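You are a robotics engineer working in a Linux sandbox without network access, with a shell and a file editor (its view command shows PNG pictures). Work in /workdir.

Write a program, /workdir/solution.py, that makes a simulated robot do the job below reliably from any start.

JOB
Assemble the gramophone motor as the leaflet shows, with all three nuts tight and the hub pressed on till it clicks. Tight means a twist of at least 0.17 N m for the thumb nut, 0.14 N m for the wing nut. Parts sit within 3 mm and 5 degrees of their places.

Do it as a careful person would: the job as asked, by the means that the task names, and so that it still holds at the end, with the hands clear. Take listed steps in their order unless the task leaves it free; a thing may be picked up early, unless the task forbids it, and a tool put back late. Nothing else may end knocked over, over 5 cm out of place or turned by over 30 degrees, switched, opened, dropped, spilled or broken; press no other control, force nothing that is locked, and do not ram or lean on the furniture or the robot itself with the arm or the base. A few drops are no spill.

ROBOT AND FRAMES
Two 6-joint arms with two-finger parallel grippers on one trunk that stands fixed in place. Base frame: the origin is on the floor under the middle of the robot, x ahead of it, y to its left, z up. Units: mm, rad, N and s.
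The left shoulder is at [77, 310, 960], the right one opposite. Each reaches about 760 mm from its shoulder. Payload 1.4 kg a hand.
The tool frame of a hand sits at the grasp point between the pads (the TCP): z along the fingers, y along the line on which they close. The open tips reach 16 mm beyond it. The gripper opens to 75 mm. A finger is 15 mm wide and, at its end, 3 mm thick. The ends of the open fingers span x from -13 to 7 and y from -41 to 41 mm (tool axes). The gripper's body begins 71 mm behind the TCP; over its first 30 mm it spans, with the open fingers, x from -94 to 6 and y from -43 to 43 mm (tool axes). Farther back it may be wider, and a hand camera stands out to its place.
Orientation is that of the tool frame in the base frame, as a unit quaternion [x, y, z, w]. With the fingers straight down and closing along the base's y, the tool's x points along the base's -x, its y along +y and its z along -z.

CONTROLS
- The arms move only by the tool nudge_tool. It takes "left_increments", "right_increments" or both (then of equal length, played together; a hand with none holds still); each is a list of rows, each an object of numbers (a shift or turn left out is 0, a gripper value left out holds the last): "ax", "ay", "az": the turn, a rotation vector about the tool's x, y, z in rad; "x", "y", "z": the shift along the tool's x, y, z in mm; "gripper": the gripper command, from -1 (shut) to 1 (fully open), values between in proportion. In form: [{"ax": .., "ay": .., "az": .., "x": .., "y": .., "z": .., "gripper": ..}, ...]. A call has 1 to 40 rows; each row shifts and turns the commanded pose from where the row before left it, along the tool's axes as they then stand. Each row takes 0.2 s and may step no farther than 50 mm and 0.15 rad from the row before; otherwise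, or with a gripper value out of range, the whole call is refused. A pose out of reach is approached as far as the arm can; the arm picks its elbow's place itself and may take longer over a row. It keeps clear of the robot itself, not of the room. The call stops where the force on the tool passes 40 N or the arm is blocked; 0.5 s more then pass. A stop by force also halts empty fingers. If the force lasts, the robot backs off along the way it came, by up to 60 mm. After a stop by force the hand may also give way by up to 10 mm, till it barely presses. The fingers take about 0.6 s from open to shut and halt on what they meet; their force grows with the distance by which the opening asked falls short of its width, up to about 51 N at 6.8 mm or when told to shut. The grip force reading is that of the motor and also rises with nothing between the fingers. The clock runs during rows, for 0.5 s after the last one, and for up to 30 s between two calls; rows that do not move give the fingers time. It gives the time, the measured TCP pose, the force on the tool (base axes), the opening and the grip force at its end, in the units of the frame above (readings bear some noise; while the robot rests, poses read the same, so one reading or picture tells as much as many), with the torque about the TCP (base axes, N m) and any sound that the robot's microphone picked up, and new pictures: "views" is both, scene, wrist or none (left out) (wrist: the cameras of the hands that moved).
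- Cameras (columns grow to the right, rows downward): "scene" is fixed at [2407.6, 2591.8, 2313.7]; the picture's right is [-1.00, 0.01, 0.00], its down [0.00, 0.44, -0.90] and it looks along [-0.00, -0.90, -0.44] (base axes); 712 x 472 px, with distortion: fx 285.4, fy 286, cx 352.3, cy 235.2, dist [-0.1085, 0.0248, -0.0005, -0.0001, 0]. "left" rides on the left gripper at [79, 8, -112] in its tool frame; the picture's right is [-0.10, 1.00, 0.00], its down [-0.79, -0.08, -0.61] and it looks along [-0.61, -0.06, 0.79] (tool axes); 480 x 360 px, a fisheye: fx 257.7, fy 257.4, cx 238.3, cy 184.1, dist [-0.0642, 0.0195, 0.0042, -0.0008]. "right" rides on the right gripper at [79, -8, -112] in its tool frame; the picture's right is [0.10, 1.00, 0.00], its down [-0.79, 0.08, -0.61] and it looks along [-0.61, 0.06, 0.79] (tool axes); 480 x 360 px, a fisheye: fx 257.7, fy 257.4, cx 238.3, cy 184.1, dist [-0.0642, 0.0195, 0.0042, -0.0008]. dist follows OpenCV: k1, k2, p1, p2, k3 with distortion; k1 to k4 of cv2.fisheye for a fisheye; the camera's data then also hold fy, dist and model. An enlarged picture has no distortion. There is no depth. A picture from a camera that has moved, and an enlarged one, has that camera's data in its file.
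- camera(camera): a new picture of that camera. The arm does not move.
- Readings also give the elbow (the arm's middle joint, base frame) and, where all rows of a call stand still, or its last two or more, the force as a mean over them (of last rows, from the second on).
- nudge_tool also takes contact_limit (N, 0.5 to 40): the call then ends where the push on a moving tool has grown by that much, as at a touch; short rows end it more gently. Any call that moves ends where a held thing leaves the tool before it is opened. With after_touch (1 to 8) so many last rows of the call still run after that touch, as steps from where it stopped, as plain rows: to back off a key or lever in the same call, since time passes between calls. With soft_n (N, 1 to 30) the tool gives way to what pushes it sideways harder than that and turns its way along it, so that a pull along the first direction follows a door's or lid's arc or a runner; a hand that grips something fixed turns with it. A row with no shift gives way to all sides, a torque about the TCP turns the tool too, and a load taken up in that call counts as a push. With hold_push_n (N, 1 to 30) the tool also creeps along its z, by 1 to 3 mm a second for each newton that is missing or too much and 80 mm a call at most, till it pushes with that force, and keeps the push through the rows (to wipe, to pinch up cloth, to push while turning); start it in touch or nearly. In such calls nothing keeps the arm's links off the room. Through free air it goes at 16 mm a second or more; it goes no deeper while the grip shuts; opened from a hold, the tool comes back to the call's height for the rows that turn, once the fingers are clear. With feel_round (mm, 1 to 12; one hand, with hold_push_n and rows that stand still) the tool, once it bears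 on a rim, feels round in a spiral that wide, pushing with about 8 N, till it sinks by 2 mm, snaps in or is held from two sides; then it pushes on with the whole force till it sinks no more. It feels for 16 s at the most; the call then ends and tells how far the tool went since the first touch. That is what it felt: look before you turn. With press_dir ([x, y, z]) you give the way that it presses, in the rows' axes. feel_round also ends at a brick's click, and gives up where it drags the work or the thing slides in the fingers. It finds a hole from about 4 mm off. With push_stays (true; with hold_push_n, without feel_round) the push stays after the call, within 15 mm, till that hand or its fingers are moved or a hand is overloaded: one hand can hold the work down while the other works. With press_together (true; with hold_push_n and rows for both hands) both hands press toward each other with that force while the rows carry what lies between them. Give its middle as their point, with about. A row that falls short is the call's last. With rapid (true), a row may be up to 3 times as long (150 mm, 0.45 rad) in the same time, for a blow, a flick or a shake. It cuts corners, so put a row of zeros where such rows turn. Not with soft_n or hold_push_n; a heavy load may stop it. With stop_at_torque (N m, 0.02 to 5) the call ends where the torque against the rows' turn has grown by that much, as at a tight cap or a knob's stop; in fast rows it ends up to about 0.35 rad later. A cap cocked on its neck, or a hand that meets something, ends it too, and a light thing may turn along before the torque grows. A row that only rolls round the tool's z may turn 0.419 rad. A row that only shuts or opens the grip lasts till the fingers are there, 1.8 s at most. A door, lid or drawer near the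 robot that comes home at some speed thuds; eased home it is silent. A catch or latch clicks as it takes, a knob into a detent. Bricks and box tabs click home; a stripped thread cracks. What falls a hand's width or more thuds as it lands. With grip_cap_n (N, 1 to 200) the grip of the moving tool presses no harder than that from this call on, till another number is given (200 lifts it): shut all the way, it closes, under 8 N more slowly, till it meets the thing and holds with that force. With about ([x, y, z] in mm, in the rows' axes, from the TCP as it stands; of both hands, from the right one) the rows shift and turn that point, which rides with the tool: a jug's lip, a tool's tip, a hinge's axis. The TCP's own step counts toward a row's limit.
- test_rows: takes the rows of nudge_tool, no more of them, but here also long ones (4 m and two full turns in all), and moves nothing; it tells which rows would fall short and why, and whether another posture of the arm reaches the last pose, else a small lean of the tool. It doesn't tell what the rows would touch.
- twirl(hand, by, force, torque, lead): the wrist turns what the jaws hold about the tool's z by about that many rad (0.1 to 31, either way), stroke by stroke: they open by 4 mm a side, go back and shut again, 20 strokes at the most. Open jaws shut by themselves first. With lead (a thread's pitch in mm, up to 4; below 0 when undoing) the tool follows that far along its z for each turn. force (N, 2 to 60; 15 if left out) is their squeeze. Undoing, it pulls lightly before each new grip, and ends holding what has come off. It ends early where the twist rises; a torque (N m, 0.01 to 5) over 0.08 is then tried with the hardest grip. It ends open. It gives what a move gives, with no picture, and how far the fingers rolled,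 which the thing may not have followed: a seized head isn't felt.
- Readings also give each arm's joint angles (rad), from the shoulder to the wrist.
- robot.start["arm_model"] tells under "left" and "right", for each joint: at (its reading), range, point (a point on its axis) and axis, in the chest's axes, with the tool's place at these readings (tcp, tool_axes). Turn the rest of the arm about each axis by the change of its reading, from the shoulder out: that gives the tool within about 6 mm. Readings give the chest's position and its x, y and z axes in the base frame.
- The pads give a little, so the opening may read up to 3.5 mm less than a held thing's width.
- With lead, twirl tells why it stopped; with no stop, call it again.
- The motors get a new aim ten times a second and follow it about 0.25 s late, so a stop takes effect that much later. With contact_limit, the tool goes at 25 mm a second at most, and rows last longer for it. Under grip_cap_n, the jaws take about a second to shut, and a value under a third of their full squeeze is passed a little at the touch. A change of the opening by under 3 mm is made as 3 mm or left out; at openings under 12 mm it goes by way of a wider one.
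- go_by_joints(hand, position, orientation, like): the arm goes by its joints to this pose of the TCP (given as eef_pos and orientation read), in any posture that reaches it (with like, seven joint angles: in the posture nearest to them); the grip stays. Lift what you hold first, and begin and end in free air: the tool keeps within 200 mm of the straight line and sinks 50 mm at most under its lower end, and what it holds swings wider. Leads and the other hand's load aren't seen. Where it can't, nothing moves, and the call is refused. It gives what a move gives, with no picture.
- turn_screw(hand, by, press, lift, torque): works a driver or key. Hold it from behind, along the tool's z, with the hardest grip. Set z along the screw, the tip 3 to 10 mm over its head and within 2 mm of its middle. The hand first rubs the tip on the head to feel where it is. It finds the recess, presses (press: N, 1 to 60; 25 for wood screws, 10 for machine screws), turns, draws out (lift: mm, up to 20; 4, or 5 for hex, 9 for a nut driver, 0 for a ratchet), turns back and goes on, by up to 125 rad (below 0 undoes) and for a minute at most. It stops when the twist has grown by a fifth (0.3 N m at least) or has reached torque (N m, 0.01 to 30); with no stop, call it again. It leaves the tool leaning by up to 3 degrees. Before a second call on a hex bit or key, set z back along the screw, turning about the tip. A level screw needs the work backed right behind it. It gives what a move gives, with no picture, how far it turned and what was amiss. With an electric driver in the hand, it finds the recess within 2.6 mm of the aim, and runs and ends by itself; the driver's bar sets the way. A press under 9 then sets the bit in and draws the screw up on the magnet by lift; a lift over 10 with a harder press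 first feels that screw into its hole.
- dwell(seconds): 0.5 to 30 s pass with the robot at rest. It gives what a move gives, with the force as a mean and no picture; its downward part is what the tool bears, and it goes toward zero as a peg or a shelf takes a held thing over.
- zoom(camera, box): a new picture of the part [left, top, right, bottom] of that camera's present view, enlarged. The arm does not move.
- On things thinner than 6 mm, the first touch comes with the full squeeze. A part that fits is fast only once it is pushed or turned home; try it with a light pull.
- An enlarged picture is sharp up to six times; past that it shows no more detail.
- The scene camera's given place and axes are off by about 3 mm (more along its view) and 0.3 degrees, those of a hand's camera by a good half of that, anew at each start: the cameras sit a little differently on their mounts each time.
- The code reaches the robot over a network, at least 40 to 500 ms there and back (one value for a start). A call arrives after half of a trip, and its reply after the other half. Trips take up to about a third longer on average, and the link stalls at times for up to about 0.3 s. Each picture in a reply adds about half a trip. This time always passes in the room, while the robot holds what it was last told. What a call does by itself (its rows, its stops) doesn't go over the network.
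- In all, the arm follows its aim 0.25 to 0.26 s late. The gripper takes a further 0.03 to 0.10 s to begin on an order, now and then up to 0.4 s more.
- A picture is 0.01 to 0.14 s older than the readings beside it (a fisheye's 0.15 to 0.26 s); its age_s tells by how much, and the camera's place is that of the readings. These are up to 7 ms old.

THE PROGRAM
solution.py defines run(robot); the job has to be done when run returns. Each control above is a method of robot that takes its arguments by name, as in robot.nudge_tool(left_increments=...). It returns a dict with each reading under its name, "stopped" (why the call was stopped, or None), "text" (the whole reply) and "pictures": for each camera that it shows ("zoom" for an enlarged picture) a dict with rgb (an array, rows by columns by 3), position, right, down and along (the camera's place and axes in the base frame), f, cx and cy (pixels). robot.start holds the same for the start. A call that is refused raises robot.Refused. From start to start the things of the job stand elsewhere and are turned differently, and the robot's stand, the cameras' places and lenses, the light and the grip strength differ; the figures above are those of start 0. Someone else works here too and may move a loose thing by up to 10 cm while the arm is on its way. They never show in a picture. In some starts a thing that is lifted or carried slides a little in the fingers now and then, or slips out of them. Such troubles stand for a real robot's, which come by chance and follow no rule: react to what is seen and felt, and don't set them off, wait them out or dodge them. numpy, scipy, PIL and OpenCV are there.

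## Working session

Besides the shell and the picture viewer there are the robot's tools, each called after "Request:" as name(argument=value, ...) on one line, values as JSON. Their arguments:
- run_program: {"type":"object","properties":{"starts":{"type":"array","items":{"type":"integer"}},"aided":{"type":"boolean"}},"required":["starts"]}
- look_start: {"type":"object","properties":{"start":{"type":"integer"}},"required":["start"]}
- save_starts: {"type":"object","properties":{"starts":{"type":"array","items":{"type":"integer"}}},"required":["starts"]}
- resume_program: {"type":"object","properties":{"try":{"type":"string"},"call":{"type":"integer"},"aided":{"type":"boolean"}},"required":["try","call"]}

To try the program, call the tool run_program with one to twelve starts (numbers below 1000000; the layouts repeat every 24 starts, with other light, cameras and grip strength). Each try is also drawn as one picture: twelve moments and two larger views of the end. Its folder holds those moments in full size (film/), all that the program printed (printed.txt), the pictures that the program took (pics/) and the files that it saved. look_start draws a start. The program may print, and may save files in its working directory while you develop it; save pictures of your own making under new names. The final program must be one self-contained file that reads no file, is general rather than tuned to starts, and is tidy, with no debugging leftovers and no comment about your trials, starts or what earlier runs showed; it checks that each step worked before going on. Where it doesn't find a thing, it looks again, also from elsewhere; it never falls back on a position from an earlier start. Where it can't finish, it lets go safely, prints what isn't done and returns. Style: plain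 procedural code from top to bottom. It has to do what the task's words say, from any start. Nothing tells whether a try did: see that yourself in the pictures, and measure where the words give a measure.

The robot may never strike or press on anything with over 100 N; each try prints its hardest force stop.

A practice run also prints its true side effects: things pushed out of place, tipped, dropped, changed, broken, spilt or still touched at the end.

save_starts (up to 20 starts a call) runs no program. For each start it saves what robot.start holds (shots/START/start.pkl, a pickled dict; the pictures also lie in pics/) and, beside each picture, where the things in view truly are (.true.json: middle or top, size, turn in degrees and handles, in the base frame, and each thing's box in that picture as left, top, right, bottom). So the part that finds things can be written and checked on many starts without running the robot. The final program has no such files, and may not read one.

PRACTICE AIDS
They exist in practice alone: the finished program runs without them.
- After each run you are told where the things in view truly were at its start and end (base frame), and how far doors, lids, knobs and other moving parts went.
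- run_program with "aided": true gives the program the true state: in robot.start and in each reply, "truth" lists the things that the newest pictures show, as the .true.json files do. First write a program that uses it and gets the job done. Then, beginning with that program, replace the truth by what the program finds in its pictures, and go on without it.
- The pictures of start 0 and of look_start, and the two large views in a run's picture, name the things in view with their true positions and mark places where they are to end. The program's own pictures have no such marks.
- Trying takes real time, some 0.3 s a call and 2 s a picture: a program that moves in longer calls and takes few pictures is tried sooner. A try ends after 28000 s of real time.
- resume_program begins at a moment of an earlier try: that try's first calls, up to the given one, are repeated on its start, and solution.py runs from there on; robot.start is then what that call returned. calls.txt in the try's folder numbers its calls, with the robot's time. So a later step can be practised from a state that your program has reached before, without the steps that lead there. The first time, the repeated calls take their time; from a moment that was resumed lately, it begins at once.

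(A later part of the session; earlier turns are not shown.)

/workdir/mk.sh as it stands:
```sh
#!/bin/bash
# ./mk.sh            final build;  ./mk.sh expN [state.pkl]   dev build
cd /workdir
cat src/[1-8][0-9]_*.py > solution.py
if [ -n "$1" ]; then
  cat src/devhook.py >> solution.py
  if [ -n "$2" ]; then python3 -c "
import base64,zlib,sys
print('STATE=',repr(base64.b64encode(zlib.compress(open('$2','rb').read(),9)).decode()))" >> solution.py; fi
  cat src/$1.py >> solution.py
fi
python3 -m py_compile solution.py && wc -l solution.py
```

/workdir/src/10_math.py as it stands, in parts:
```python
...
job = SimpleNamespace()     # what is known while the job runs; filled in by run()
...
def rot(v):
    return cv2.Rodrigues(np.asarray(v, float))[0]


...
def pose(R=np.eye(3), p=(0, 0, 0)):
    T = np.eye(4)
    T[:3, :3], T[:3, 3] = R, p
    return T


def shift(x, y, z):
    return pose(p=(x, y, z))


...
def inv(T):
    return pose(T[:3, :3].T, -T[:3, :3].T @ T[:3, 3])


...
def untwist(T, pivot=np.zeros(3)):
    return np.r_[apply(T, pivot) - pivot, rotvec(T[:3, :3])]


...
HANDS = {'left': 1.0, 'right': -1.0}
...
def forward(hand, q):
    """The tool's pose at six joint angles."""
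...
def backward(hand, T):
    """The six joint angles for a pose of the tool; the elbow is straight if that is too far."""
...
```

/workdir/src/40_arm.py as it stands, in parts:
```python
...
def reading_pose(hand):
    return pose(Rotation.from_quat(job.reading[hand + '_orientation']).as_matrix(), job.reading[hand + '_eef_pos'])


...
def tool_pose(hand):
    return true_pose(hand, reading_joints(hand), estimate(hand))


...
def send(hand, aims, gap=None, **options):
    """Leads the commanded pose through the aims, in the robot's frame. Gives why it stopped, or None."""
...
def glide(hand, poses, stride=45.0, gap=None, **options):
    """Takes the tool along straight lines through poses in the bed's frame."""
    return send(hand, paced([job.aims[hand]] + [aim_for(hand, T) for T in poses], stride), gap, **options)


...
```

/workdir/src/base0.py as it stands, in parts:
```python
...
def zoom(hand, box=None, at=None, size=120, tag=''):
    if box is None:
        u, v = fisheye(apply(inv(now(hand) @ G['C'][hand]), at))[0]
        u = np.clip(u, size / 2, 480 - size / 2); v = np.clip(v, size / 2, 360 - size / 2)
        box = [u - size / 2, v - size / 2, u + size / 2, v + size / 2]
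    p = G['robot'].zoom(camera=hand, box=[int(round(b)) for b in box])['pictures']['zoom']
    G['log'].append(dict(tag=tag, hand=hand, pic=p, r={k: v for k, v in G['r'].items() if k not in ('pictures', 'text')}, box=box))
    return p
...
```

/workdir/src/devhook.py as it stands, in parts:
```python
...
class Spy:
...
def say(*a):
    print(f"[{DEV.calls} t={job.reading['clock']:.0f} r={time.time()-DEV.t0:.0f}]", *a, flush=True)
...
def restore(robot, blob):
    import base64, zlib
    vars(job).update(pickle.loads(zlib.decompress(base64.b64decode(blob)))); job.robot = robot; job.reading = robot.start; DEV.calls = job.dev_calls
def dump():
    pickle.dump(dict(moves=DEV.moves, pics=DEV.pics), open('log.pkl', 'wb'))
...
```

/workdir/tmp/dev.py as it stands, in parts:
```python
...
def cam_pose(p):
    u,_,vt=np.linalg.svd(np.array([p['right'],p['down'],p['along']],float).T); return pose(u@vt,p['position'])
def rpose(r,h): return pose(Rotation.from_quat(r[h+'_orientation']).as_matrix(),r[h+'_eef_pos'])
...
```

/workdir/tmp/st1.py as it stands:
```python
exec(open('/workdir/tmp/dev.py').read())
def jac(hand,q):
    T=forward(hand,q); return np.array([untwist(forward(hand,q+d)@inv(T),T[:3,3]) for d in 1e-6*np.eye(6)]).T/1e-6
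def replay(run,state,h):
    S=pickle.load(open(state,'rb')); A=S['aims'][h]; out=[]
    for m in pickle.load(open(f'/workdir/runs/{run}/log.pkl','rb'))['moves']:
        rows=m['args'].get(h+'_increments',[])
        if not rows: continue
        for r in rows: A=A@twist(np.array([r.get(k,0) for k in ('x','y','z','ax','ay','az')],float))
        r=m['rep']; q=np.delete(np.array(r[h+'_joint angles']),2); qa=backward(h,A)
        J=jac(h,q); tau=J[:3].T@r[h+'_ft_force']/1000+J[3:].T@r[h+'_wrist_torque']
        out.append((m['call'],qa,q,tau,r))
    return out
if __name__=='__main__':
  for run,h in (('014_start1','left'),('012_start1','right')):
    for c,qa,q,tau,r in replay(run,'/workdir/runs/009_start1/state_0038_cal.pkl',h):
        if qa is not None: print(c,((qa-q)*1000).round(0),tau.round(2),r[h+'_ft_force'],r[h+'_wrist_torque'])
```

Request:
resume_program(try="017_start1", call=77)

```text
start 1: the program ran to its end; ended at 240 s after 52 calls; force stops 0; side effects: gm spindle is still touched; picture: runs/018_start1/film.png
truly, at the start (base frame, mm): spring barrel middle [664.0, 239.0, 756.0], turned 113.0 degrees; second wheel middle [570.0, -220.0, 788.0], turned -90.0 degrees; turntable spindle middle [570.0, -370.0, 805.0], turned -90.0 degrees; governor middle [570.0, -300.0, 789.0], turned -90.0 degrees; speed brake middle [497.0, -360.0, 790.0], turned -90.0 degrees; pillar middle [490.0, -235.0, 791.0], turned -90.0 degrees; pillar middle [490.0, -295.0, 791.0], turned -90.0 degrees; motor bridge middle [475.0, 233.0, 771.0], turned -90.0 degrees; pawl middle [361.0, 141.0, 757.0], turned 121.0 degrees; ratchet wheel middle [558.0, 176.0, 756.0], turned 27.0 degrees; thumb nut middle [344.0, -198.0, 759.0], turned -60.0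 degrees; thumb nut middle [367.0, 208.0, 759.0], turned -106.0 degrees; wing nut middle [314.0, -77.0, 750.0], turned -179.0 degrees; turntable hub middle [615.0, 6.0, 768.0], turned -164.0 degrees; bridge rest middle [475.0, 233.0, 757.0], turned -90.0 degrees; peg board middle [530.0, -295.0, 767.0], turned -90.0 degrees
truly, at the end (base frame, mm): spring barrel middle [465.0, 15.0, 786.0], turned 69.0 degrees; second wheel middle [570.0, -220.0, 788.0], turned -90.0 degrees; turntable spindle middle [449.0, -78.0, 819.0], turned -61.0 degrees; governor middle [570.0, -300.0, 789.0], turned -90.0 degrees; speed brake middle [497.0, -360.0, 790.0], turned -90.0 degrees; pillar middle [490.0, -235.0, 791.0], turned -90.0 degrees; pillar middle [490.0, -295.0, 791.0], turned -90.0 degrees; motor bridge middle [475.0, 233.0, 771.0], turned -90.0 degrees; pawl middle [361.0, 141.0, 757.0], turned 121.0 degrees; ratchet wheel middle [558.0, 176.0, 756.0], turned 27.0 degrees; thumb nut middle [344.0, -198.0, 759.0], turned -60.0 degrees; thumb nut middle [367.0, 208.0, 759.0], turned -106.0 degrees; wing nut middle [313.0, -77.0, 750.0], turned -180.0 degrees; turntable hub middle [615.0, 6.0, 768.0], turned -164.0 degrees; motor bed middle [465.0, -35.0, 804.0], turned -90.0 degrees; repair board middle [475.0, -35.0, 746.0], turned -90.0 degrees
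8 t=190 r=434]   turn 0 [  0.7   0.5 -12.9  -0.1  -0.5   0. ]
[109 t=192 r=447]   turn 1 [ -0.3   1.9 -14.4  -0.3  -0.8   0.1]
[110 t=195 r=462]   turn 2 [ -0.    0.6 -12.5  -0.5  -1.3  -0.1]
[110 t=195 r=462]   result [ -0.    0.6 -12.5  -0.5  -1.3  -0.1] [-7.9 -3.3 -0.4]
[112 t=197 r=474] ov9 refit_held score 0.46/335 moved [ 0.  -0.  -0.2  0.   0.1  0.1]
[113 t=197 r=476] ov10 bed_offset right score 0.69/1024 moved [-0.4 -0.4  1.4 -0.  -0.2 -0. ]
[113 t=197 r=476] ===== feel (0, -4)
[114 t=199 r=479]   steer drop 0.0 miss [-1.6 -1.5 -1.3 -0.1  0.   0.4] z 118.8 lag [0.7 0.1 4.7] F [ 1.4  0.7 -0.1] gap 6.0
[115 t=201 r=481]   steer drop 0.0 miss [ 1.  -0.3 -1.9 -0.   0.2  0. ] z 116.4 lag [1.8 0.1 3.6] F [ 1.2  0.4 -0.4] gap 6.0
[116 t=202 r=484]   steer drop 7.0 miss [ 1.5  0.6  2.9 -0.1  0.4 -0. ] z 113.5 lag [ 2.5  0.9 -0.9] F [2.6 2.7 3.7] gap 6.0
[117 t=219 r=567] clock: 219.3
left_eef_pos: [258.0, 416.1, 997.8]
left_orientation: [-0.025, 1.0, -0.003, -0.003]
left_ft_force: [-0.2, 0.8, -0.3]
left_mean force: [-0.09, 0.05, 0.05]
left_wrist_torque: [-0.07, -0.02, 0.02]
left_finger_gap: 66.8
left_gripper_force: 0.0
left_joint angles: [-0.456, -0.003, 0.0, 1.759, 1.393, 1.569, -0.405]
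left_elbow: [77.0, 307.9, 1223.7]
right_eef_pos: [461.2, -77.1, 863.9]
right_orientation: [-0.222, 0.95, 0.079, 0.206]
right_ft_force: [1.8, 0.7, 4.4]
right_mean force: [0.32, 0
[117 t=219 r=567]   result [  1.6  10.  -19.9  -3.3   4.6  -0.5] [1.8 0.7 4.4]
[119 t=221 r=576] ov11 refit_held score 0.47/335 moved [ 0.2 -0.1 -0.3 -0.  -0.1  0.2]
[120 t=221 r=578] ov12 bed_offset right score 0.69/1012 moved [ 0.1 -0.3  1.  -0.1 -0.2  0.1]
[120 t=221 r=578] ===== own (3, -2.5)
[121 t=224 r=583]   steer drop 0.0 miss [ 9.6  4.8  8.9  1.7 -2.4  0.2] z 108.1 lag [20.8 12.2 21. ] F [-8.  -2.3 -0.8] gap 6.0
[122 t=225 r=590]   steer drop 0.0 miss [ 9.6  4.8  6.8  1.3 -2.5  0.1] z 107.1 lag [28.4 16.2 26.3] F [-4.6 -2.1 -3.4] gap 6.0
[123 t=227 r=598]   steer drop 7.0 miss [ 9.5  4.5  6.1  1.  -2.2  0.1] z 101.0 lag [34.9 19.4 26. ] F [-0.2 -0.5 -0.3] gap 6.0
[124 t=230 r=611]   turn 0 [ 5.7  8.1 -2.9  0.9 -2.9 -0.2]
[125 t=232 r=624]   turn 1 [ 5.2  8.2 -2.5  0.9 -3.7 -0.2]
[126 t=235 r=640]   turn 2 [ 4.2  8.2 -4.   0.5 -3.9 -0.3]
[126 t=235 r=640]   result [ 4.2  8.2 -4.   0.5 -3.9 -0.3] [-6.2 -3.6 -0.4]
[128 t=238 r=656] ov13 refit_held score 0.48/336 moved [-0.   0.1  0.2  0.1  0.2  0.1]
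[129 t=238 r=658] ov14 bed_offset right score 0.70/977 moved [-0.5  0.6  1.6 -0.  -0.2  0.1]
```

```bash
cd /workdir && cut -c1-260 runs/018_start1/printed.txt | head -60
```

```text
[79 t=133 r=175]   travel miss [ 2.   2.9 -2.   0.1  0.   0.3] F [-2.2  0.1  0.7] gap 27.0 
[80 t=133 r=176] ov1 refit right spindle score 0.57/407 moved [0.9 1.4 1.4 0.4 0.  1. ]
[82 t=136 r=181] ov2 refit right spindle score 0.55/403 moved [ 0.1  0.5  1.  -0.  -0.1  0.2]
[83 t=138 r=183]   steer drop 0.0 miss [ 1.   1.   0.3 -0.1 -0.1  0.1] z 86.1 lag [ 0.4  1.8 -1.3] F [2.3 0.  0.6] gap 21.0
[85 t=141 r=200]   took True gap 6.0 F [ 0.8  0.5 -1.5] weight 1.1
[86 t=145 r=215]   travel miss [-0.9 -0.2 -3.8 -0.6  0.5 -0.1] F [1.  0.3 1.2] gap 6.0 weight -0.9
[87 t=145 r=216] ov3 refit_held score 0.46/336 moved [ 1.1  0.1 -0.6 -0.1 -0.2  0.1]
[88 t=145 r=218] ov4 bed_offset right score 0.70/1050 moved [ 0.  -0.5  2.2  0.1 -0.1 -0.2]
[88 t=145 r=218] checkpoint hover
[88 t=145 r=218] ===== feel (3, 0)
[89 t=147 r=223]   steer drop 0.0 miss [ 2.5  0.   1.7 -0.  -0.4 -0.2] z 116.9 lag [1.8 0.8 0.9] F [-0.9  0.3  0.9] gap 6.0
[90 t=148 r=225]   steer drop 0.0 miss [ 0.8  1.  -0.1  0.5 -0.3  0.3] z 115.6 lag [2.  1.4 0.5] F [-4.6 -2.8 -1.1] gap 6.0
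[91 t=150 r=232]   steer drop 7.0 miss [-1.2 -0.3  2.4  0.2  0.3  0.3] z 113.3 lag [ 1.   0.9 -3.9] F [-0.9  0.5  2.9] gap 6.0
[92 t=150 r=349] STOPPED stopped in row 2 (right hand): it sank and bears again, or is held from two sides; the commanded pose is now the measured one
[92 t=165 r=349] clock: 165.2
left_eef_pos: [258.1, 416.1, 997.8]
left_orientation: [-0.025, 1.0, -0.003, -0.003]
left_ft_force: [0.2, 0.5, -0.7]
left_mean force: [0.92, 0.41, 0.35]
left_wrist_torque: [0.02, -0.02, 0.02]
left_finger_gap: 66.8
left_gripper_force: 0.1
left_joint angles: [-0.456, -0.003, 0.0, 1.759, 1.393, 1.569, -0.405]
left_elbow: [77.0, 307.9, 1223.7]
right_eef_pos: [467.1, -58.3, 845.4]
right_orientation: [-0.215, 0.961, 0.056, 0.164]
right_ft_force: [0.5, 0.0, 0.2]
right_mean force: [-0.64, -0
[92 t=165 r=349]   result [-4.  -8.7  0.2  0.4  0.6  0.2] [0.5 0.  0.2]
[94 t=167 r=360] ov5 refit_held score 0.48/335 moved [-0.  -0.   0.   0.1 -0.   0.2]
[95 t=167 r=362] ov6 bed_offset right score 0.68/1030 moved [ 0.8 -1.9  1.6  0.1 -0.1 -0.2]
[95 t=167 r=362] ===== own (0, 3)
[96 t=169 r=364]   steer drop 0.0 miss [ 1.9  1.2  1.2  0.2 -0.5 -0.1] z 116.8 lag [2.1 0.9 6.8] F [-0.2 -0.7 -0.8] gap 6.0
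[97 t=170 r=366]   steer drop 0.0 miss [ 0.   0.5 -3.3  0.2  0.  -0. ] z 118.3 lag [2.2 1.3 3.5] F [-2.1  0.  -0.7] gap 6.0
[98 t=172 r=369]   steer drop 7.0 miss [-1.1 -0.3  5.4 -0.3  0.5 -0.1] z 112.9 lag [0.7 1.1 1.8] F [-3.9 -1.8 -0.2] gap 6.0
[99 t=174 r=391]   turn 0 [ -7.3  -4.2 -18.8  -0.6   0.7  -0.2]
[100 t=177 r=404]   turn 1 [ -7.6  -4.2 -16.6  -0.7   0.6  -0.4]
[101 t=180 r=412]   turn 2 [ -9.6  -6.5 -17.2  -0.8   0.5  -0.2]
[101 t=180 r=412]   result [ -9.6  -6.5 -17.2  -0.8   0.5  -0.2] [-0.8 -0.8 -2.4]
[103 t=182 r=415] ov7 refit_held score 0.49/335 moved [ 0.  -0.  -0.1  0.  -0.1  0.1]
[104 t=182 r=417] ov8 bed_offset right score 0.68/1038 moved [ 0.9 -1.7  0.7  0.1 -0.1 -0.3]
[104 t=182 r=417] ===== own (-3, 0)
[105 t=184 r=419]   steer drop 0.0 miss [ 0.6 -1.  -0.6  0.  -0.3 -0.3] z 117.6 lag [ 1.6 -0.2  4.1] F [ 1.7  1.2 -0.6] gap 6.0
[106 t=185 r=420]   steer drop 0.0 miss [ 0.7  0.6 -0.3  0.3  0.   0.1] z 114.2 lag [2.6 0.5 4.9] F [ 2.1  0.8 -0.7] gap 6.0
[107 t=187 r=423]   steer drop 7.0 miss [-0.9  1.5  3.9 -0.1  0.5  0.3] z 110.4 lag [1.4 1.1 1.6] F [-2.6 -1.1 -0.4] gap 6.0
[108 t=190 r=434]   turn 0 [  0.7   0.5 -12.9  -0.1  -0.5   0. ]
[109 t=192 r=447]   turn 1 [ -0.3   1.9 -14.4  -0.3  -0.8   0.1]
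[110 t=195 r=462]   turn 2 [ -0.    0.6 -12.5  -0.5  -1.3  -0.1]
[110 t=195 r=462]   result [ -0.    0.6 -12.5  -0.5  -1.3  -0.1] [-7.9 -3.3 -0.4]
[112 t=197 r=474] ov9 refit_held score 0.46/335 moved [ 0.  -0.  -0.2  0.   0.1  0.1]
[113 t=197 r=476] ov10 bed_offset right score 0.69/1024 moved [-0.4 -0.4  1.4 -0.  -0.2 -0. ]
[113 t=197 r=476] ===== feel (0, -4)
[114 t=199 r=479]   steer drop 0.0 miss [-1.6 -1.5 -1.3 -0.1  0.   0.4] z 118.8 lag [0.7 0.1 4.7] F [ 1.4  0.7 -0.1] gap 6.0
[115 t=201 r=481]   steer drop 0.0 miss [ 1.  -0.3 -1.9 -0.   0.2  0. ] z 116.4 lag [1.8 0.1 3.6] F [ 1.2  0.4 -0.4] gap 6.0
[116 t=202 r=484]   steer drop 7.0 miss [ 1.5  0.6  2.9 -0.1  0.4 -0. ] z 113.5 lag [ 2.5  0.9 -0.9] F [2.6 2.7 3.7] gap 6.0
[117 t=219 r=567] clock: 219.3
left_eef_pos: [258.0, 416.1, 997.8]
left_orientation: [-0.025, 1.0, -0.003, -0.003]
left_ft_force: [-0.2, 0.8, -0.3]
left_mean force: [-0.09, 0.05, 0.05]
```

```bash
cd /workdir && cat tmp/st2.py; cat > tmp/fr1.py <<'E'
exec(open('/workdir/tmp/dev.py').read())
def load(run,state):
    S=pickle.load(open(state,'rb')); aims=dict(S['aims']); L=pickle.load(open(f'runs/{run}/log.pkl','rb')); out=[]; last={}
    for mv in L['moves']:
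        for h in HANDS:
            rows=mv['args'].get(h+'_increments')
            q=np.delete(np.array(mv['rep'][h+'_joint angles']),2)
            if rows:
                path=[backward(h,aims[h])]
                for r in rows:
                    aims[h]=aims[h]@pose(rot([r.get(k,0) for k in('ax','ay','az')]),[r.get(k,0) for k in 'xyz']); path.append(backward(h,aims[h]))
                if mv['rep']['stopped'] or 'feel_round' in mv['args']: aims[h]=rpose(mv['rep'],h)
                qq=backward(h,rpose(mv['rep'],h))
                out.append(dict(call=mv['call'],h=h,path=np.array(path),q=qq,q0=last.get(h),gap=mv['rep'][h+'_finger_gap']))
            last[h]=backward(h,rpose(mv['rep'],h))
    return out
if __name__=='__main__':
  for o in load('017_start1','runs/009_start1/state_0038_cal.pkl')[24:]+load('018_start1','runs/017_start1/state_0077_barrel.pkl'):
    if o['q0'] is None or o['h']=='left': continue
    f=lambda v:' '.join(f'{x*1000:6.1f}' for x in v)
    print(o['call'],o['h'][0],'dcmd',f(o['path'][-1]-o['path'][0]),'| dq',f(o['q']-o['q0']),'| lag',f(o['path'][-1]-o['q']))
E
python3 tmp/fr1.py
```

```text
__name__='x'
exec(open('/workdir/tmp/st1.py').read())
run=sys.argv[1]; a,b=int(sys.argv[2]),int(sys.argv[3]); h=sys.argv[4]; state=sys.argv[5] if len(sys.argv)>5 else '/workdir/runs/009_start1/state_0038_cal.pkl'
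for c,qa,q,tau,r in replay(run,state,h):
    if a<=c<=b: print(c,q,None if qa is None else ((qa-q)*1000).round(0),r['stopped'],[l[:200] for l in r['text'].split('\n') if ':' not in l or l.split(':')[0] not in r])
print(JOINT_LOW,JOINT_HIGH)
79 r dcmd  309.7  894.7 -820.5 -401.5  -42.6  321.9 | dq  310.9  889.6 -825.5 -397.6  -34.2  325.5 | lag    1.9    2.1    5.5   -6.4   -1.2    3.2
81 r dcmd    2.2   29.9   96.9 -122.9   -8.9  -13.8 | dq   -0.7   35.6   78.9 -111.4   -9.6   -9.3 | lag    4.8   -3.6   23.6  -17.9   -0.5   -1.3
83 r dcmd    2.8    0.6   29.2  -26.7   -2.4   -2.4 | dq    6.4   -3.6   42.5  -34.8    0.9   -4.1 | lag    1.2    0.7   10.3   -9.9   -3.8    0.5
84 r dcmd    0.0    0.0    0.0    0.0    0.0    0.0 | dq   -0.8   -1.2    3.7   -4.4   -0.8   -2.6 | lag    2.0    1.9    6.6   -5.5   -2.9    3.1
85 r dcmd   -0.9  -26.7 -149.2  167.2    1.9   -3.7 | dq   -0.7  -11.2 -145.6  167.2   -1.1   -1.0 | lag    1.9  -13.6    3.0   -5.5   -0.0    0.4
86 r dcmd  660.2 -230.4  433.4 -210.6   43.7  150.6 | dq  657.8 -244.6  432.3 -210.9   38.7  148.3 | lag    4.2    0.6    4.1   -5.3    5.0    2.7
89 r dcmd    0.8    2.8    7.9   -8.6    2.4    1.8 | dq    1.7    2.7   10.0  -10.3    1.6   -0.5 | lag    3.3    0.7    1.9   -3.6    5.8    5.0
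90 r dcmd   -0.4    2.1    8.2   -8.8    1.8    1.9 | dq    4.1    1.9    8.4   -7.4   11.6    6.4 | lag   -1.2    0.8    1.7   -5.0   -4.0    0.4
91 r dcmd   -2.4    4.5    9.2  -14.8   -5.4   -2.5 | dq   -6.0    5.0    5.9  -12.5  -14.4   -5.9 | lag    2.4    0.4    5.0   -7.3    4.9    3.8
92 r dcmd   -0.3    3.3   10.8  -14.0    2.4    0.6 | dq   -0.2    1.2    7.1   -8.2   -0.1   -0.2 | lag    2.3    2.6    8.7  -13.0    7.4    4.6
93 r dcmd    1.0    3.9    9.9  -13.6    2.5    2.0 | dq    4.0   -6.1   13.4  -12.6    5.3    5.1 | lag   -0.7   12.6    5.2  -14.1    4.6    1.5
94 r dcmd   -1.0    8.8    1.0   -5.1   -0.8   -1.9 | dq   -1.5    2.5   -4.5    4.2   -0.7    1.0 | lag   -0.1   18.9   10.8  -23.4    4.4   -1.5
95 r dcmd   -0.3    7.8    2.9   -7.3    0.5   -1.9 | dq    0.8   -1.3    3.0   -3.9    0.8    0.3 | lag   -1.3   28.0   10.7  -26.7    4.2   -3.6
79 r dcmd  309.7  894.7 -820.5 -401.5  -42.6  321.9 | dq  309.2  884.6 -815.3 -401.0  -32.2  329.4 | lag    4.3    7.5   -5.0   -3.0   -3.2    2.0
81 r dcmd   -0.9   25.8  106.7 -130.3  -12.5  -14.3 | dq   -0.4   33.2   90.4 -123.6  -18.4  -11.4 | lag    3.9    0.1   11.2   -9.8    2.7   -0.9
83 r dcmd    2.9    1.6   18.7  -19.3    1.2   -2.4 | dq    2.5   -1.2   30.4  -27.5    2.3   -2.0 | lag    4.3    2.9   -0.4   -1.6    1.6   -1.2
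84 r dcmd   -0.0   -0.0    0.0   -0.0    0.0   -0.0 | dq   -0.8    0.8   -1.9    2.1   -4.8   -4.1 | lag    5.1    2.1    1.5   -3.7    6.4    2.9
85 r dcmd   -3.9  -29.4 -138.2  161.6   -5.2   -3.1 | dq    0.2  -17.3 -130.6  157.9   -1.1   -2.0 | lag    1.0  -10.1   -6.1    0.0    2.3    1.8
86 r dcmd  662.2 -226.0  427.9 -206.6   46.2  151.8 | dq  660.8 -243.1  426.4 -208.5   44.5  150.3 | lag    2.3    7.1   -4.6    1.9    4.0    3.3
89 r dcmd   -1.0   24.7  -19.1    5.9    5.6   -0.3 | dq   -1.2   27.8  -13.6    5.0   -0.0   -3.0 | lag    2.5    4.0  -10.1    2.8    9.6    6.0
90 r dcmd   -1.0    3.5   -0.3   -8.6    3.9    1.4 | dq    0.7    3.7   -2.7   -3.9   12.7    6.9 | lag    0.8    3.8   -7.7   -1.9    0.8    0.5
91 r dcmd   -0.7    4.8   21.6  -31.8   -4.8   -2.6 | dq   -0.1    3.1    6.5  -16.7   -2.5   -2.0 | lag    0.2    5.4    7.4  -16.9   -1.5   -0.1
92 r dcmd    0.0    0.0    0.0    0.0    0.0    0.0 | dq   19.1   36.1   20.0  -58.9   11.4   17.1 | lag  -18.8  -30.7  -12.6   42.0  -12.9  -17.1
93 r dcmd  -16.9  -59.5  -21.6   79.8  -16.3  -15.3 | dq  -15.8  -50.2  -14.6   69.9  -16.7  -10.5 | lag   -1.1   -9.3   -7.0    9.9    0.4   -4.8
96 r dcmd    2.4    2.1   -5.3    3.9    1.9   -2.9 | dq    0.7    1.3   -0.8    5.8   -1.0   -7.6 | lag    0.6   -8.6  -11.5    8.0    3.2   -0.1
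97 r dcmd    0.8    2.5    3.5  -13.0    2.0    1.4 | dq    1.0    0.1   -6.4    1.3    3.6   -1.6 | lag    0.4   -6.2   -1.6   -6.2    1.6    2.9
98 r dcmd    0.0    6.1   18.6  -25.6   -1.7    1.2 | dq   -1.6   -1.4   26.3  -38.4   -2.2    2.5 | lag    2.0    1.3   -9.4    6.6    2.2    1.6
99 r dcmd   -5.9   23.5  -22.9   -0.5   -2.1   -5.5 | dq   -4.2   22.3  -26.8    1.4   -5.5   -7.6 | lag    0.3    2.5   -5.5    4.7    5.6    3.7
100 r dcmd   -2.6    8.9  -15.0    6.2   -0.9   -2.5 | dq   -2.7    5.1   -1.5   -2.1   -3.7   -4.0 | lag    0.3    6.3  -19.0   13.0    8.4    5.2
101 r dcmd   -2.6    9.0  -15.3    6.3   -0.9   -2.4 | dq    3.2    9.3  -19.9    9.9   -0.4    5.3 | lag   -5.4    6.0  -14.3    9.4    7.9   -2.5
102 r dcmd    5.0  -51.6   38.1   20.7    0.6    4.2 | dq    0.0  -39.5   28.7   23.7    7.2    1.4 | lag   -0.4   -6.1   -4.9    6.5    1.3    0.2
105 r dcmd    3.8   -7.7   16.6   -8.8    2.7    3.9 | dq    4.5   -3.2    8.8    2.6    0.5    0.3 | lag   -1.2  -10.6    2.9   -4.9    3.4    3.8
106 r dcmd   -1.3   -1.1   14.8  -17.9    2.6    2.3 | dq    0.2   -3.5   21.9  -20.8    7.8    4.8 | lag   -2.6   -8.2   -4.1   -2.0   -1.7    1.3
107 r dcmd   -0.9    8.0   15.8  -25.0   -3.9   -1.3 | dq   -3.5   -1.7   20.0  -29.5   -3.3    1.2 | lag   -0.0    1.5   -8.3    2.5   -2.2   -1.2
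108 r dcmd   -5.9   23.4  -22.6   -0.7   -2.0   -5.5 | dq   -4.1   25.5  -24.0   13.1  -10.2   -6.0 | lag   -1.8   -0.6   -6.9  -11.3    5.9   -0.6
109 r dcmd   -2.6    8.8  -14.7    6.0   -0.9   -2.5 | dq   -4.2    1.4   -6.7    8.0   -6.0   -1.3 | lag   -0.2    6.8  -14.9  -13.3   10.9   -1.8
110 r dcmd   -2.6    8.9  -14.9    6.1   -0.9   -2.4 | dq   -0.6   10.0  -11.8    7.9   -8.7   -3.3 | lag   -2.2    5.6  -18.1  -15.0   18.8   -1.0
111 r dcmd    9.6  -36.8    3.0   40.2    2.0    5.9 | dq    5.2  -19.0  -13.9   28.6   14.9    0.9 | lag    2.2  -12.2   -1.2   -3.4    5.8    4.1
114 r dcmd   -0.9  -13.9   19.0  -14.5    4.4   -6.2 | dq   -0.1  -10.5    8.8   -9.5    5.4    0.7 | lag    1.4  -15.6    9.0   -8.3    4.8   -2.8
115 r dcmd   -0.9   -3.4   20.0  -15.9   -1.5   -6.0 | dq    1.5  -11.8   30.1  -21.6    2.4   -5.3 | lag   -1.0   -7.2   -1.1   -2.7    0.9   -3.5
116 r dcmd   -1.2   10.1   11.7  -20.1   -1.0   -1.2 | dq   -2.1   -4.2   17.9  -18.4   -1.6   -2.2 | lag   -0.1    7.1   -7.3   -4.3    1.5   -2.5
117 r dcmd    0.0    0.0    0.0    0.0    0.0    0.0 | dq  -15.8  -85.9  164.7 -170.9  -21.2  -15.9 | lag   15.7   93.0 -172.0  166.6   22.7   13.4
118 r dcmd   23.2   96.7 -218.9  215.2   21.7   23.4 | dq   24.6  113.0 -198.2  248.3   28.9   25.4 | lag   -1.4  -16.3  -20.6  -33.1   -7.2   -2.0
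121 r dcmd   -7.4    3.7  -24.3  -30.6   -8.6  -10.7 | dq   -5.3   13.6  -21.3   -2.4   -1.2   -9.5 | lag   -3.5  -26.2  -23.7  -61.3  -14.5   -3.3
122 r dcmd   -3.0   -5.8    0.5  -37.6   -7.2   -2.7 | dq   -3.5    1.2    0.4   -3.8   -8.6   -2.2 | lag   -3.0  -33.2  -23.6  -95.1  -13.2   -3.8
123 r dcmd   -0.2    5.2   29.2  -66.6    0.4   -1.3 | dq   -0.6   -0.7   30.1  -36.4   -2.4   -0.6 | lag   -2.6  -27.3  -24.5 -125.3  -10.3   -4.5
124 r dcmd   -5.7   23.5  -22.8   -0.5   -2.6   -5.0 | dq   -4.8   17.7   -5.1   -2.2  -10.5   -5.0 | lag   -3.5  -21.4  -42.2 -123.6   -2.4   -4.6
125 r dcmd   -2.5    9.1  -15.2    6.2   -1.2   -2.3 | dq   -2.6   13.5  -26.4   24.0   -5.8   -2.0 | lag   -3.4  -25.8  -30.9 -141.3    2.3   -4.8
126 r dcmd   -2.5    9.2  -15.4    6.4   -1.2   -2.2 | dq   -4.1    2.2   -4.5    4.3  -10.1   -4.7 | lag   -1.8  -18.9  -41.9 -139.2   11.2   -2.4
127 r dcmd   22.1  -39.0   40.5  126.7   21.2   20.3 | dq   19.1  -21.4   16.3   35.5   40.1   16.6 | lag    1.2  -36.5  -17.7  -48.1   -7.7    1.3
```

```bash
cd /workdir && cat > src/exp11.py <<'E'
def run(robot):
    restore(Spy(robot), STATE)
    try:
        h='right'; f=lambda v:' '.join(f'{x*1000:6.1f}' for x in v)
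        z=job.robot.zoom(camera=h,box=[100,100,300,300]); print(z.keys(), {k:v for k,v in z['pictures']['zoom'].items() if k!='rgb'}); print(z['text'][:600])
        def show(tag): say(tag,'lag',f(backward(h,job.aims[h])-backward(h,reading_pose(h))),'xyz',(job.aims[h][:3,3]-reading_pose(h)[:3,3]).round(1))
        glide(h,[shift(0,0,15)@tool_pose(h)],stride=10); show('up')
        for d in ((0,0,0),(0,0,-10),(0,0,-3),(2,0,0),(0,2,0),(-2,-2,0),(0,0,-3),(0,0,12)):
            A=job.aims[h]; n=max(1,int(np.linalg.norm(d)/4)); send(h,[shift(*(np.array(d)*(k+1)/n))@A for k in range(n)]); show(str(d))
            for s in (0.5,0.5,1,2):
                job.reading=job.robot.dwell(seconds=s); show('      dwell')
    finally:
        dump()
E
./mk.sh exp11 runs/018_start1/state_0088_hover.pkl
```

```text
1520 solution.py
```

Request:
resume_program(try="018_start1", call=88)

```text
start 1: the program ran to its end; ended at 216 s after 42 calls; force stops 0; side effects: gm spindle is still touched; picture: runs/019_start1/film.png
truly, at the start (base frame, mm): spring barrel middle [664.0, 239.0, 756.0], turned 113.0 degrees; second wheel middle [570.0, -220.0, 788.0], turned -90.0 degrees; turntable spindle middle [570.0, -370.0, 805.0], turned -90.0 degrees; governor middle [570.0, -300.0, 789.0], turned -90.0 degrees; speed brake middle [497.0, -360.0, 790.0], turned -90.0 degrees; pillar middle [490.0, -235.0, 791.0], turned -90.0 degrees; pillar middle [490.0, -295.0, 791.0], turned -90.0 degrees; motor bridge middle [475.0, 233.0, 771.0], turned -90.0 degrees; pawl middle [361.0, 141.0, 757.0], turned 121.0 degrees; ratchet wheel middle [558.0, 176.0, 756.0], turned 27.0 degrees; thumb nut middle [344.0, -198.0, 759.0], turned -60.0 degrees; thumb nut middle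 [367.0, 208.0, 759.0], turned -106.0 degrees; wing nut middle [314.0, -77.0, 750.0], turned -179.0 degrees; turntable hub middle [615.0, 6.0, 768.0], turned -164.0 degrees; bridge rest middle [475.0, 233.0, 757.0], turned -90.0 degrees; peg board middle [530.0, -295.0, 767.0], turned -90.0 degrees
truly, at the end (base frame, mm): spring barrel middle [465.0, 15.0, 786.0], turned 69.0 degrees; second wheel middle [570.0, -220.0, 788.0], turned -90.0 degrees; turntable spindle middle [465.0, -66.0, 849.0], turned -61.0 degrees; governor middle [570.0, -300.0, 789.0], turned -90.0 degrees; speed brake middle [497.0, -360.0, 790.0], turned -90.0 degrees; pillar middle [490.0, -235.0, 791.0], turned -90.0 degrees; pillar middle [490.0, -295.0, 791.0], turned -90.0 degrees; motor bridge middle [475.0, 233.0, 771.0], turned -90.0 degrees; pawl middle [361.0, 141.0, 757.0], turned 121.0 degrees; ratchet wheel middle [558.0, 176.0, 756.0], turned 27.0 degrees; thumb nut middle [344.0, -198.0, 759.0], turned -60.0 degrees; thumb nut middle [367.0, 208.0, 759.0], turned -106.0 degrees; wing nut middle [314.0, -77.0, 750.0], turned -179.0 degrees; turntable hub middle [615.0, 6.0, 768.0], turned -164.0 degrees; motor bed middle [465.0, -35.0, 804.0], turned -90.0 degrees; repair board middle [475.0, -35.0, 746.0], turned -90.0 degrees
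  dwell lag    0.2   -1.7    3.0   -5.5   -0.3    1.2 xyz [0.4 0.4 0.1]
[105 t=173 r=76]       dwell lag    0.2   -1.7    3.0   -5.5   -0.3    1.2 xyz [0.4 0.4 0.1]
[106 t=174 r=79] (2, 0, 0) lag   -1.8    4.3   -8.8    0.4   -0.9   -0.6 xyz [2.2 0.4 0.6]
[107 t=176 r=81]       dwell lag   -1.4    1.9   -6.9    0.9   -0.8   -0.3 xyz [1.7 0.3 1.1]
[108 t=177 r=83]       dwell lag   -1.4    1.9   -6.9    0.9   -0.8   -0.3 xyz [1.7 0.3 1.1]
[109 t=179 r=86]       dwell lag   -1.4    1.9   -6.9    0.9   -0.8   -0.3 xyz [1.7 0.3 1.1]
[110 t=182 r=90]       dwell lag   -1.4    1.9   -6.9    0.9   -0.8   -0.3 xyz [1.7 0.3 1.1]
[111 t=183 r=91] (0, 2, 0) lag    1.0    2.2   -8.6    2.2    0.0    1.9 xyz [1.3 1.3 1.4]
[112 t=184 r=93]       dwell lag    1.0    2.2   -8.6    2.2    0.0    1.9 xyz [1.3 1.3 1.4]
[113 t=185 r=95]       dwell lag    1.0    2.2   -8.6    2.2    0.0    1.9 xyz [1.3 1.3 1.4]
[114 t=187 r=97]       dwell lag    1.0    2.2   -8.6    2.2    0.0    1.9 xyz [1.3 1.3 1.4]
[115 t=190 r=101]       dwell lag    1.0    2.2   -8.6    2.2    0.0    1.9 xyz [1.3 1.3 1.4]
[116 t=191 r=102] (-2, -2, 0) lag    1.0   -6.7   -6.1    2.9    1.7    1.8 xyz [1.3 1.  4.6]
[117 t=192 r=104]       dwell lag    1.4   -8.8   -3.2   -0.2    2.3    1.7 xyz [1.3 1.1 4.8]
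[118 t=194 r=105]       dwell lag    1.4   -8.8   -3.2   -0.2    2.3    1.7 xyz [1.3 1.1 4.8]
[119 t=195 r=108]       dwell lag    1.4   -8.8   -3.2   -0.2    2.3    1.7 xyz [1.3 1.1 4.8]
[120 t=198 r=113]       dwell lag    1.4   -8.8   -3.2   -0.2    2.3    1.7 xyz [1.3 1.1 4.8]
[121 t=199 r=114] (0, 0, -3) lag    0.9   -7.1    1.1   -2.0    1.1    1.7 xyz [0.5 0.6 2.9]
[122 t=201 r=117]       dwell lag    0.6   -7.1    0.3   -1.2    1.0    1.4 xyz [0.6 0.5 3.1]
[123 t=202 r=120]       dwell lag    0.6   -7.1    0.3   -1.2    1.0    1.4 xyz [0.6 0.5 3.1]
[124 t=204 r=123]       dwell lag    0.6   -7.1    0.3   -1.2    1.0    1.4 xyz [0.6 0.5 3.1]
[125 t=207 r=129]       dwell lag    0.6   -7.1    0.3   -1.2    1.0    1.4 xyz [0.6 0.5 3.1]
[126 t=208 r=132] (0, 0, 12) lag    1.2   -8.0  -11.8    5.7    3.1    3.3 xyz [2.2 1.4 6.7]
[127 t=209 r=135]       dwell lag    1.8   -6.0  -14.5    8.4    2.4    2.1 xyz [2.  1.7 6.5]
[128 t=211 r=137]       dwell lag    1.8   -6.0  -14.5    8.4    2.4    2.1 xyz [2.  1.7 6.5]
[129 t=213 r=140]       dwell lag    1.8   -6.0  -14.5    8.4    2.4    2.1 xyz [2.  1.7 6.5]
[130 t=215 r=145]       dwell lag    1.8   -6.0  -14.5    8.4    2.4    2.1 xyz [2.  1.7 6.5]
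```

```bash
cd /workdir && cut -c1-400 runs/019_start1/printed.txt | head -24
```

```text
dict_keys(['stopped', 'text', '1.95 times; it has an f, cx and cy of its own', 'pictures']) {'position': array([ 366.8, -125.7,  952.9]), 'right': array([-0.52,  0.85,  0.02]), 'down': array([0.46, 0.26, 0.85]), 'along': array([ 0.72,  0.45, -0.53]), 'f': 502.9, 'cx': 341.7, 'cy': 195.9, 'age_s': 0.183}
1.95 times; it has an f, cx and cy of its own
[90 t=148 r=38] up lag   -1.5  -10.7   -8.8    3.1    0.9    1.0 xyz [2.6 0.5 7.2]
[91 t=149 r=39] (0, 0, 0) lag   -0.3   -9.1  -11.0    5.6    0.4    0.4 xyz [2.2 1.  7. ]
[92 t=150 r=42]       dwell lag   -0.3   -9.1  -11.0    5.6    0.4    0.4 xyz [2.2 1.  7. ]
[93 t=152 r=44]       dwell lag   -0.3   -9.1  -11.0    5.6    0.4    0.4 xyz [2.2 1.  7. ]
[94 t=154 r=47]       dwell lag   -0.3   -9.1  -11.0    5.6    0.4    0.4 xyz [2.2 1.  7. ]
[95 t=156 r=50]       dwell lag   -0.3   -9.1  -11.0    5.6    0.4    0.4 xyz [2.2 1.  7. ]
[96 t=158 r=52] (0, 0, -10) lag    1.0   -3.1    0.4   -3.4    0.6    1.8 xyz [0.6 0.8 1.4]
[97 t=159 r=54]       dwell lag    0.7   -2.9    0.1   -3.3    0.5    1.6 xyz [0.7 0.7 1.4]
[98 t=160 r=56]       dwell lag    0.7   -2.9    0.1   -3.3    0.5    1.6 xyz [0.7 0.7 1.4]
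[99 t=162 r=59]       dwell lag    0.7   -2.9    0.1   -3.3    0.5    1.6 xyz [0.7 0.7 1.4]
[100 t=165 r=63]       dwell lag    0.7   -2.9    0.1   -3.3    0.5    1.6 xyz [0.7 0.7 1.4]
[101 t=166 r=64] (0, 0, -3) lag    0.9   -1.3    1.8   -4.2    1.9    1.5 xyz [0.4 0.4 0.2]
[102 t=167 r=67]       dwell lag    0.2   -1.7    3.0   -5.5   -0.3    1.2 xyz [0.4 0.4 0.1]
[103 t=168 r=69]       dwell lag    0.2   -1.7    3.0   -5.5   -0.3    1.2 xyz [0.4 0.4 0.1]
[104 t=170 r=72]       dwell lag    0.2   -1.7    3.0   -5.5   -0.3    1.2 xyz [0.4 0.4 0.1]
[105 t=173 r=76]       dwell lag    0.2   -1.7    3.0   -5.5   -0.3    1.2 xyz [0.4 0.4 0.1]
[106 t=174 r=79] (2, 0, 0) lag   -1.8    4.3   -8.8    0.4   -0.9   -0.6 xyz [2.2 0.4 0.6]
[107 t=176 r=81]       dwell lag   -1.4    1.9   -6.9    0.9   -0.8   -0.3 xyz [1.7 0.3 1.1]
[108 t=177 r=83]       dwell lag   -1.4    1.9   -6.9    0.9   -0.8   -0.3 xyz [1.7 0.3 1.1]
[109 t=179 r=86]       dwell lag   -1.4    1.9   -6.9    0.9   -0.8   -0.3 xyz [1.7 0.3 1.1]
[110 t=182 r=90]       dwell lag   -1.4    1.9   -6.9    0.9   -0.8   -0.3 xyz [1.7 0.3 1.1]
[111 t=183 r=91] (0, 2, 0) lag    1.0    2.2   -8.6    2.2    0.0    1.9 xyz [1.3 1.3 1.4]
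```

```bash
cd /workdir && python3 - <<'E'
exec(open('/workdir/tmp/dev.py').read())
np.set_printoptions(precision=7)
L=pickle.load(open('runs/019_start1/log.pkl','rb'))
for mv in L['moves'][:2]:
    r=mv['rep']; print({k:v for k,v in r.items() if k.startswith('right')}); print(r.keys())
s=pickle.load(open('shots/1/start.pkl','rb'))
print({k:v for k,v in s['pictures']['right'].items() if k!='rgb'})
for n in (1,2,3,18):
  s=pickle.load(open(f'shots/{n}/start.pkl','rb'))
  for h in HANDS:
    q=np.delete(np.array(s[h+'_joint angles']),2)
    print(untwist(inv(rpose(s,h))@cam_pose(s['pictures'][h])), untwist(inv(forward(h,q))@rpose(s,h)), s['chest position'])
d=[untwist(inv(forward('right',np.delete(np.array(m['rep']['right_joint angles']),2)))@rpose(m['rep'],'right')) for m in L['moves']]
print(np.mean(d,0),np.std(d,0))
E
```

```text
{'right_eef_pos': [461.3, -67.3, 885.0], 'right_orientation': [-0.218, 0.961, 0.064, 0.159], 'right_ft_force': [-4.7, -3.3, -3.3], 'right_wrist_torque': [0.03, -0.05, 0.02], 'right_finger_gap': 6.0, 'right_gripper_force': 54.8, 'right_joint angles': [0.506, 0.635, 0.0, 1.363, 0.801, 1.538, 0.066], 'right_elbow': [213.8, -213.7, 1173.0], "right joints allow a turn about the tool's z of": [1.92, -2.094]}
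dict_keys(['stopped', 'text', 'clock', 'left_eef_pos', 'left_orientation', 'left_ft_force', 'left_wrist_torque', 'left_finger_gap', 'left_gripper_force', 'left_joint angles', 'left_elbow', 'right_eef_pos', 'right_orientation', 'right_ft_force', 'right_wrist_torque', 'right_finger_gap', 'right_gripper_force', 'right_joint angles', 'right_elbow', "right joints allow a turn about the tool's z of", 'chest position', 'chest axes', 'head pan, tilt'])
{'right_eef_pos': [461.7, -67.8, 885.2], 'right_orientation': [-0.217, 0.961, 0.064, 0.16], 'right_ft_force': [-0.7, 0.1, -1.4], 'right_mean force': [-0.01, 0.04, -0.85], 'right_wrist_torque': [-0.01, -0.01, -0.03], 'right_finger_gap': 6.0, 'right_gripper_force': 55.3, 'right_joint angles': [0.506, 0.634, 0.0, 1.363, 0.799, 1.538, 0.066], 'right_elbow': [213.8, -214.9, 1173.2], "right joints allow a turn about the tool's z of": [1.92, -2.094]}
dict_keys(['stopped', 'text', 'clock', 'left_eef_pos', 'left_orientation', 'left_ft_force', 'left_mean force', 'left_wrist_torque', 'left_finger_gap', 'left_gripper_force', 'left_joint angles', 'left_elbow', 'right_eef_pos', 'right_orientation', 'right_ft_force', 'right_mean force', 'right_wrist_torque', 'right_finger_gap', 'right_gripper_force', 'right_joint angles', 'right_elbow', "right joints allow a turn about the tool's z of", 'chest position', 'chest axes', 'head pan, tilt'])
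{'position': array([ 167.5, -486.3, 1139.9]), 'right': array([-0.0963,  0.9953, -0.0123]), 'down': array([0.785 , 0.0836, 0.6139]), 'along': array([ 0.6121,  0.0494, -0.7892]), 'f': 257.7, 'cx': 238.3, 'cy': 184.1, 'fy': 257.4, 'dist': array([-0.0642,  0.0195,  0.0042, -0.0008]), 'model': 'fisheye', 'age_s': 0.181}
[  79.1447549    7.6843481 -113.9764387   -0.4958616   -0.5470234    1.6031671] [-0.2368644 -0.2136724  0.3362041  0.0001753  0.0012015  0.0000466] [0.1, -0.0, 960.0]
[  78.5440167   -6.4910209 -111.2461419   -0.5332883   -0.4832191    1.4147027] [ 0.4938784 -0.1354154  0.2175073 -0.0014118  0.0015312  0.0019483] [0.1, -0.0, 960.0]
[  79.3574476    6.8730794 -113.7014349   -0.4985093   -0.5462663    1.6016388] [-0.2870635  0.0800918  0.4440131  0.0013634  0.001982  -0.0000176] [-0.1, 0.0, 960.0]
[  78.6234823   -6.2705286 -111.0116593   -0.5339221   -0.4848702    1.4157909] [ 0.1154858 -0.5962999  0.0233463  0.0010745  0.0003749  0.0009654] [-0.1, 0.0, 960.0]
[  78.9136431    7.4193885 -113.36247     -0.4975815   -0.5490839    1.60209  ] [-0.0912827  0.048487  -0.3477631 -0.0009553  0.0002044  0.0000237] [0.1, -0.1, 959.7]
[  78.6544147   -6.6488348 -111.1876614   -0.534335    -0.4840621    1.4149524] [ 0.0512746  0.1383323  0.3222398 -0.0003986  0.0001938 -0.0000403] [0.1, -0.1, 959.7]
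[  79.1853861    7.6139269 -113.8707721   -0.4959079   -0.5470868    1.6031912] [-0.0426969 -0.1859097  0.0602253 -0.0005042  0.0001505 -0.001002 ] [-0.2, -0.2, 960.1]
[  78.4666295   -6.1686757 -111.2018233   -0.5328858   -0.4845128    1.415874 ] [ 0.0058716 -0.2143405  0.1356067 -0.0016116  0.0007421 -0.000037 ] [-0.2, -0.2, 960.1]
[-0.0397649  0.3767212 -0.017112  -0.0004731  0.0003101 -0.0000393] [0.1915729 0.2447256 0.217076  0.0010432 0.0007667 0.0008299]
```

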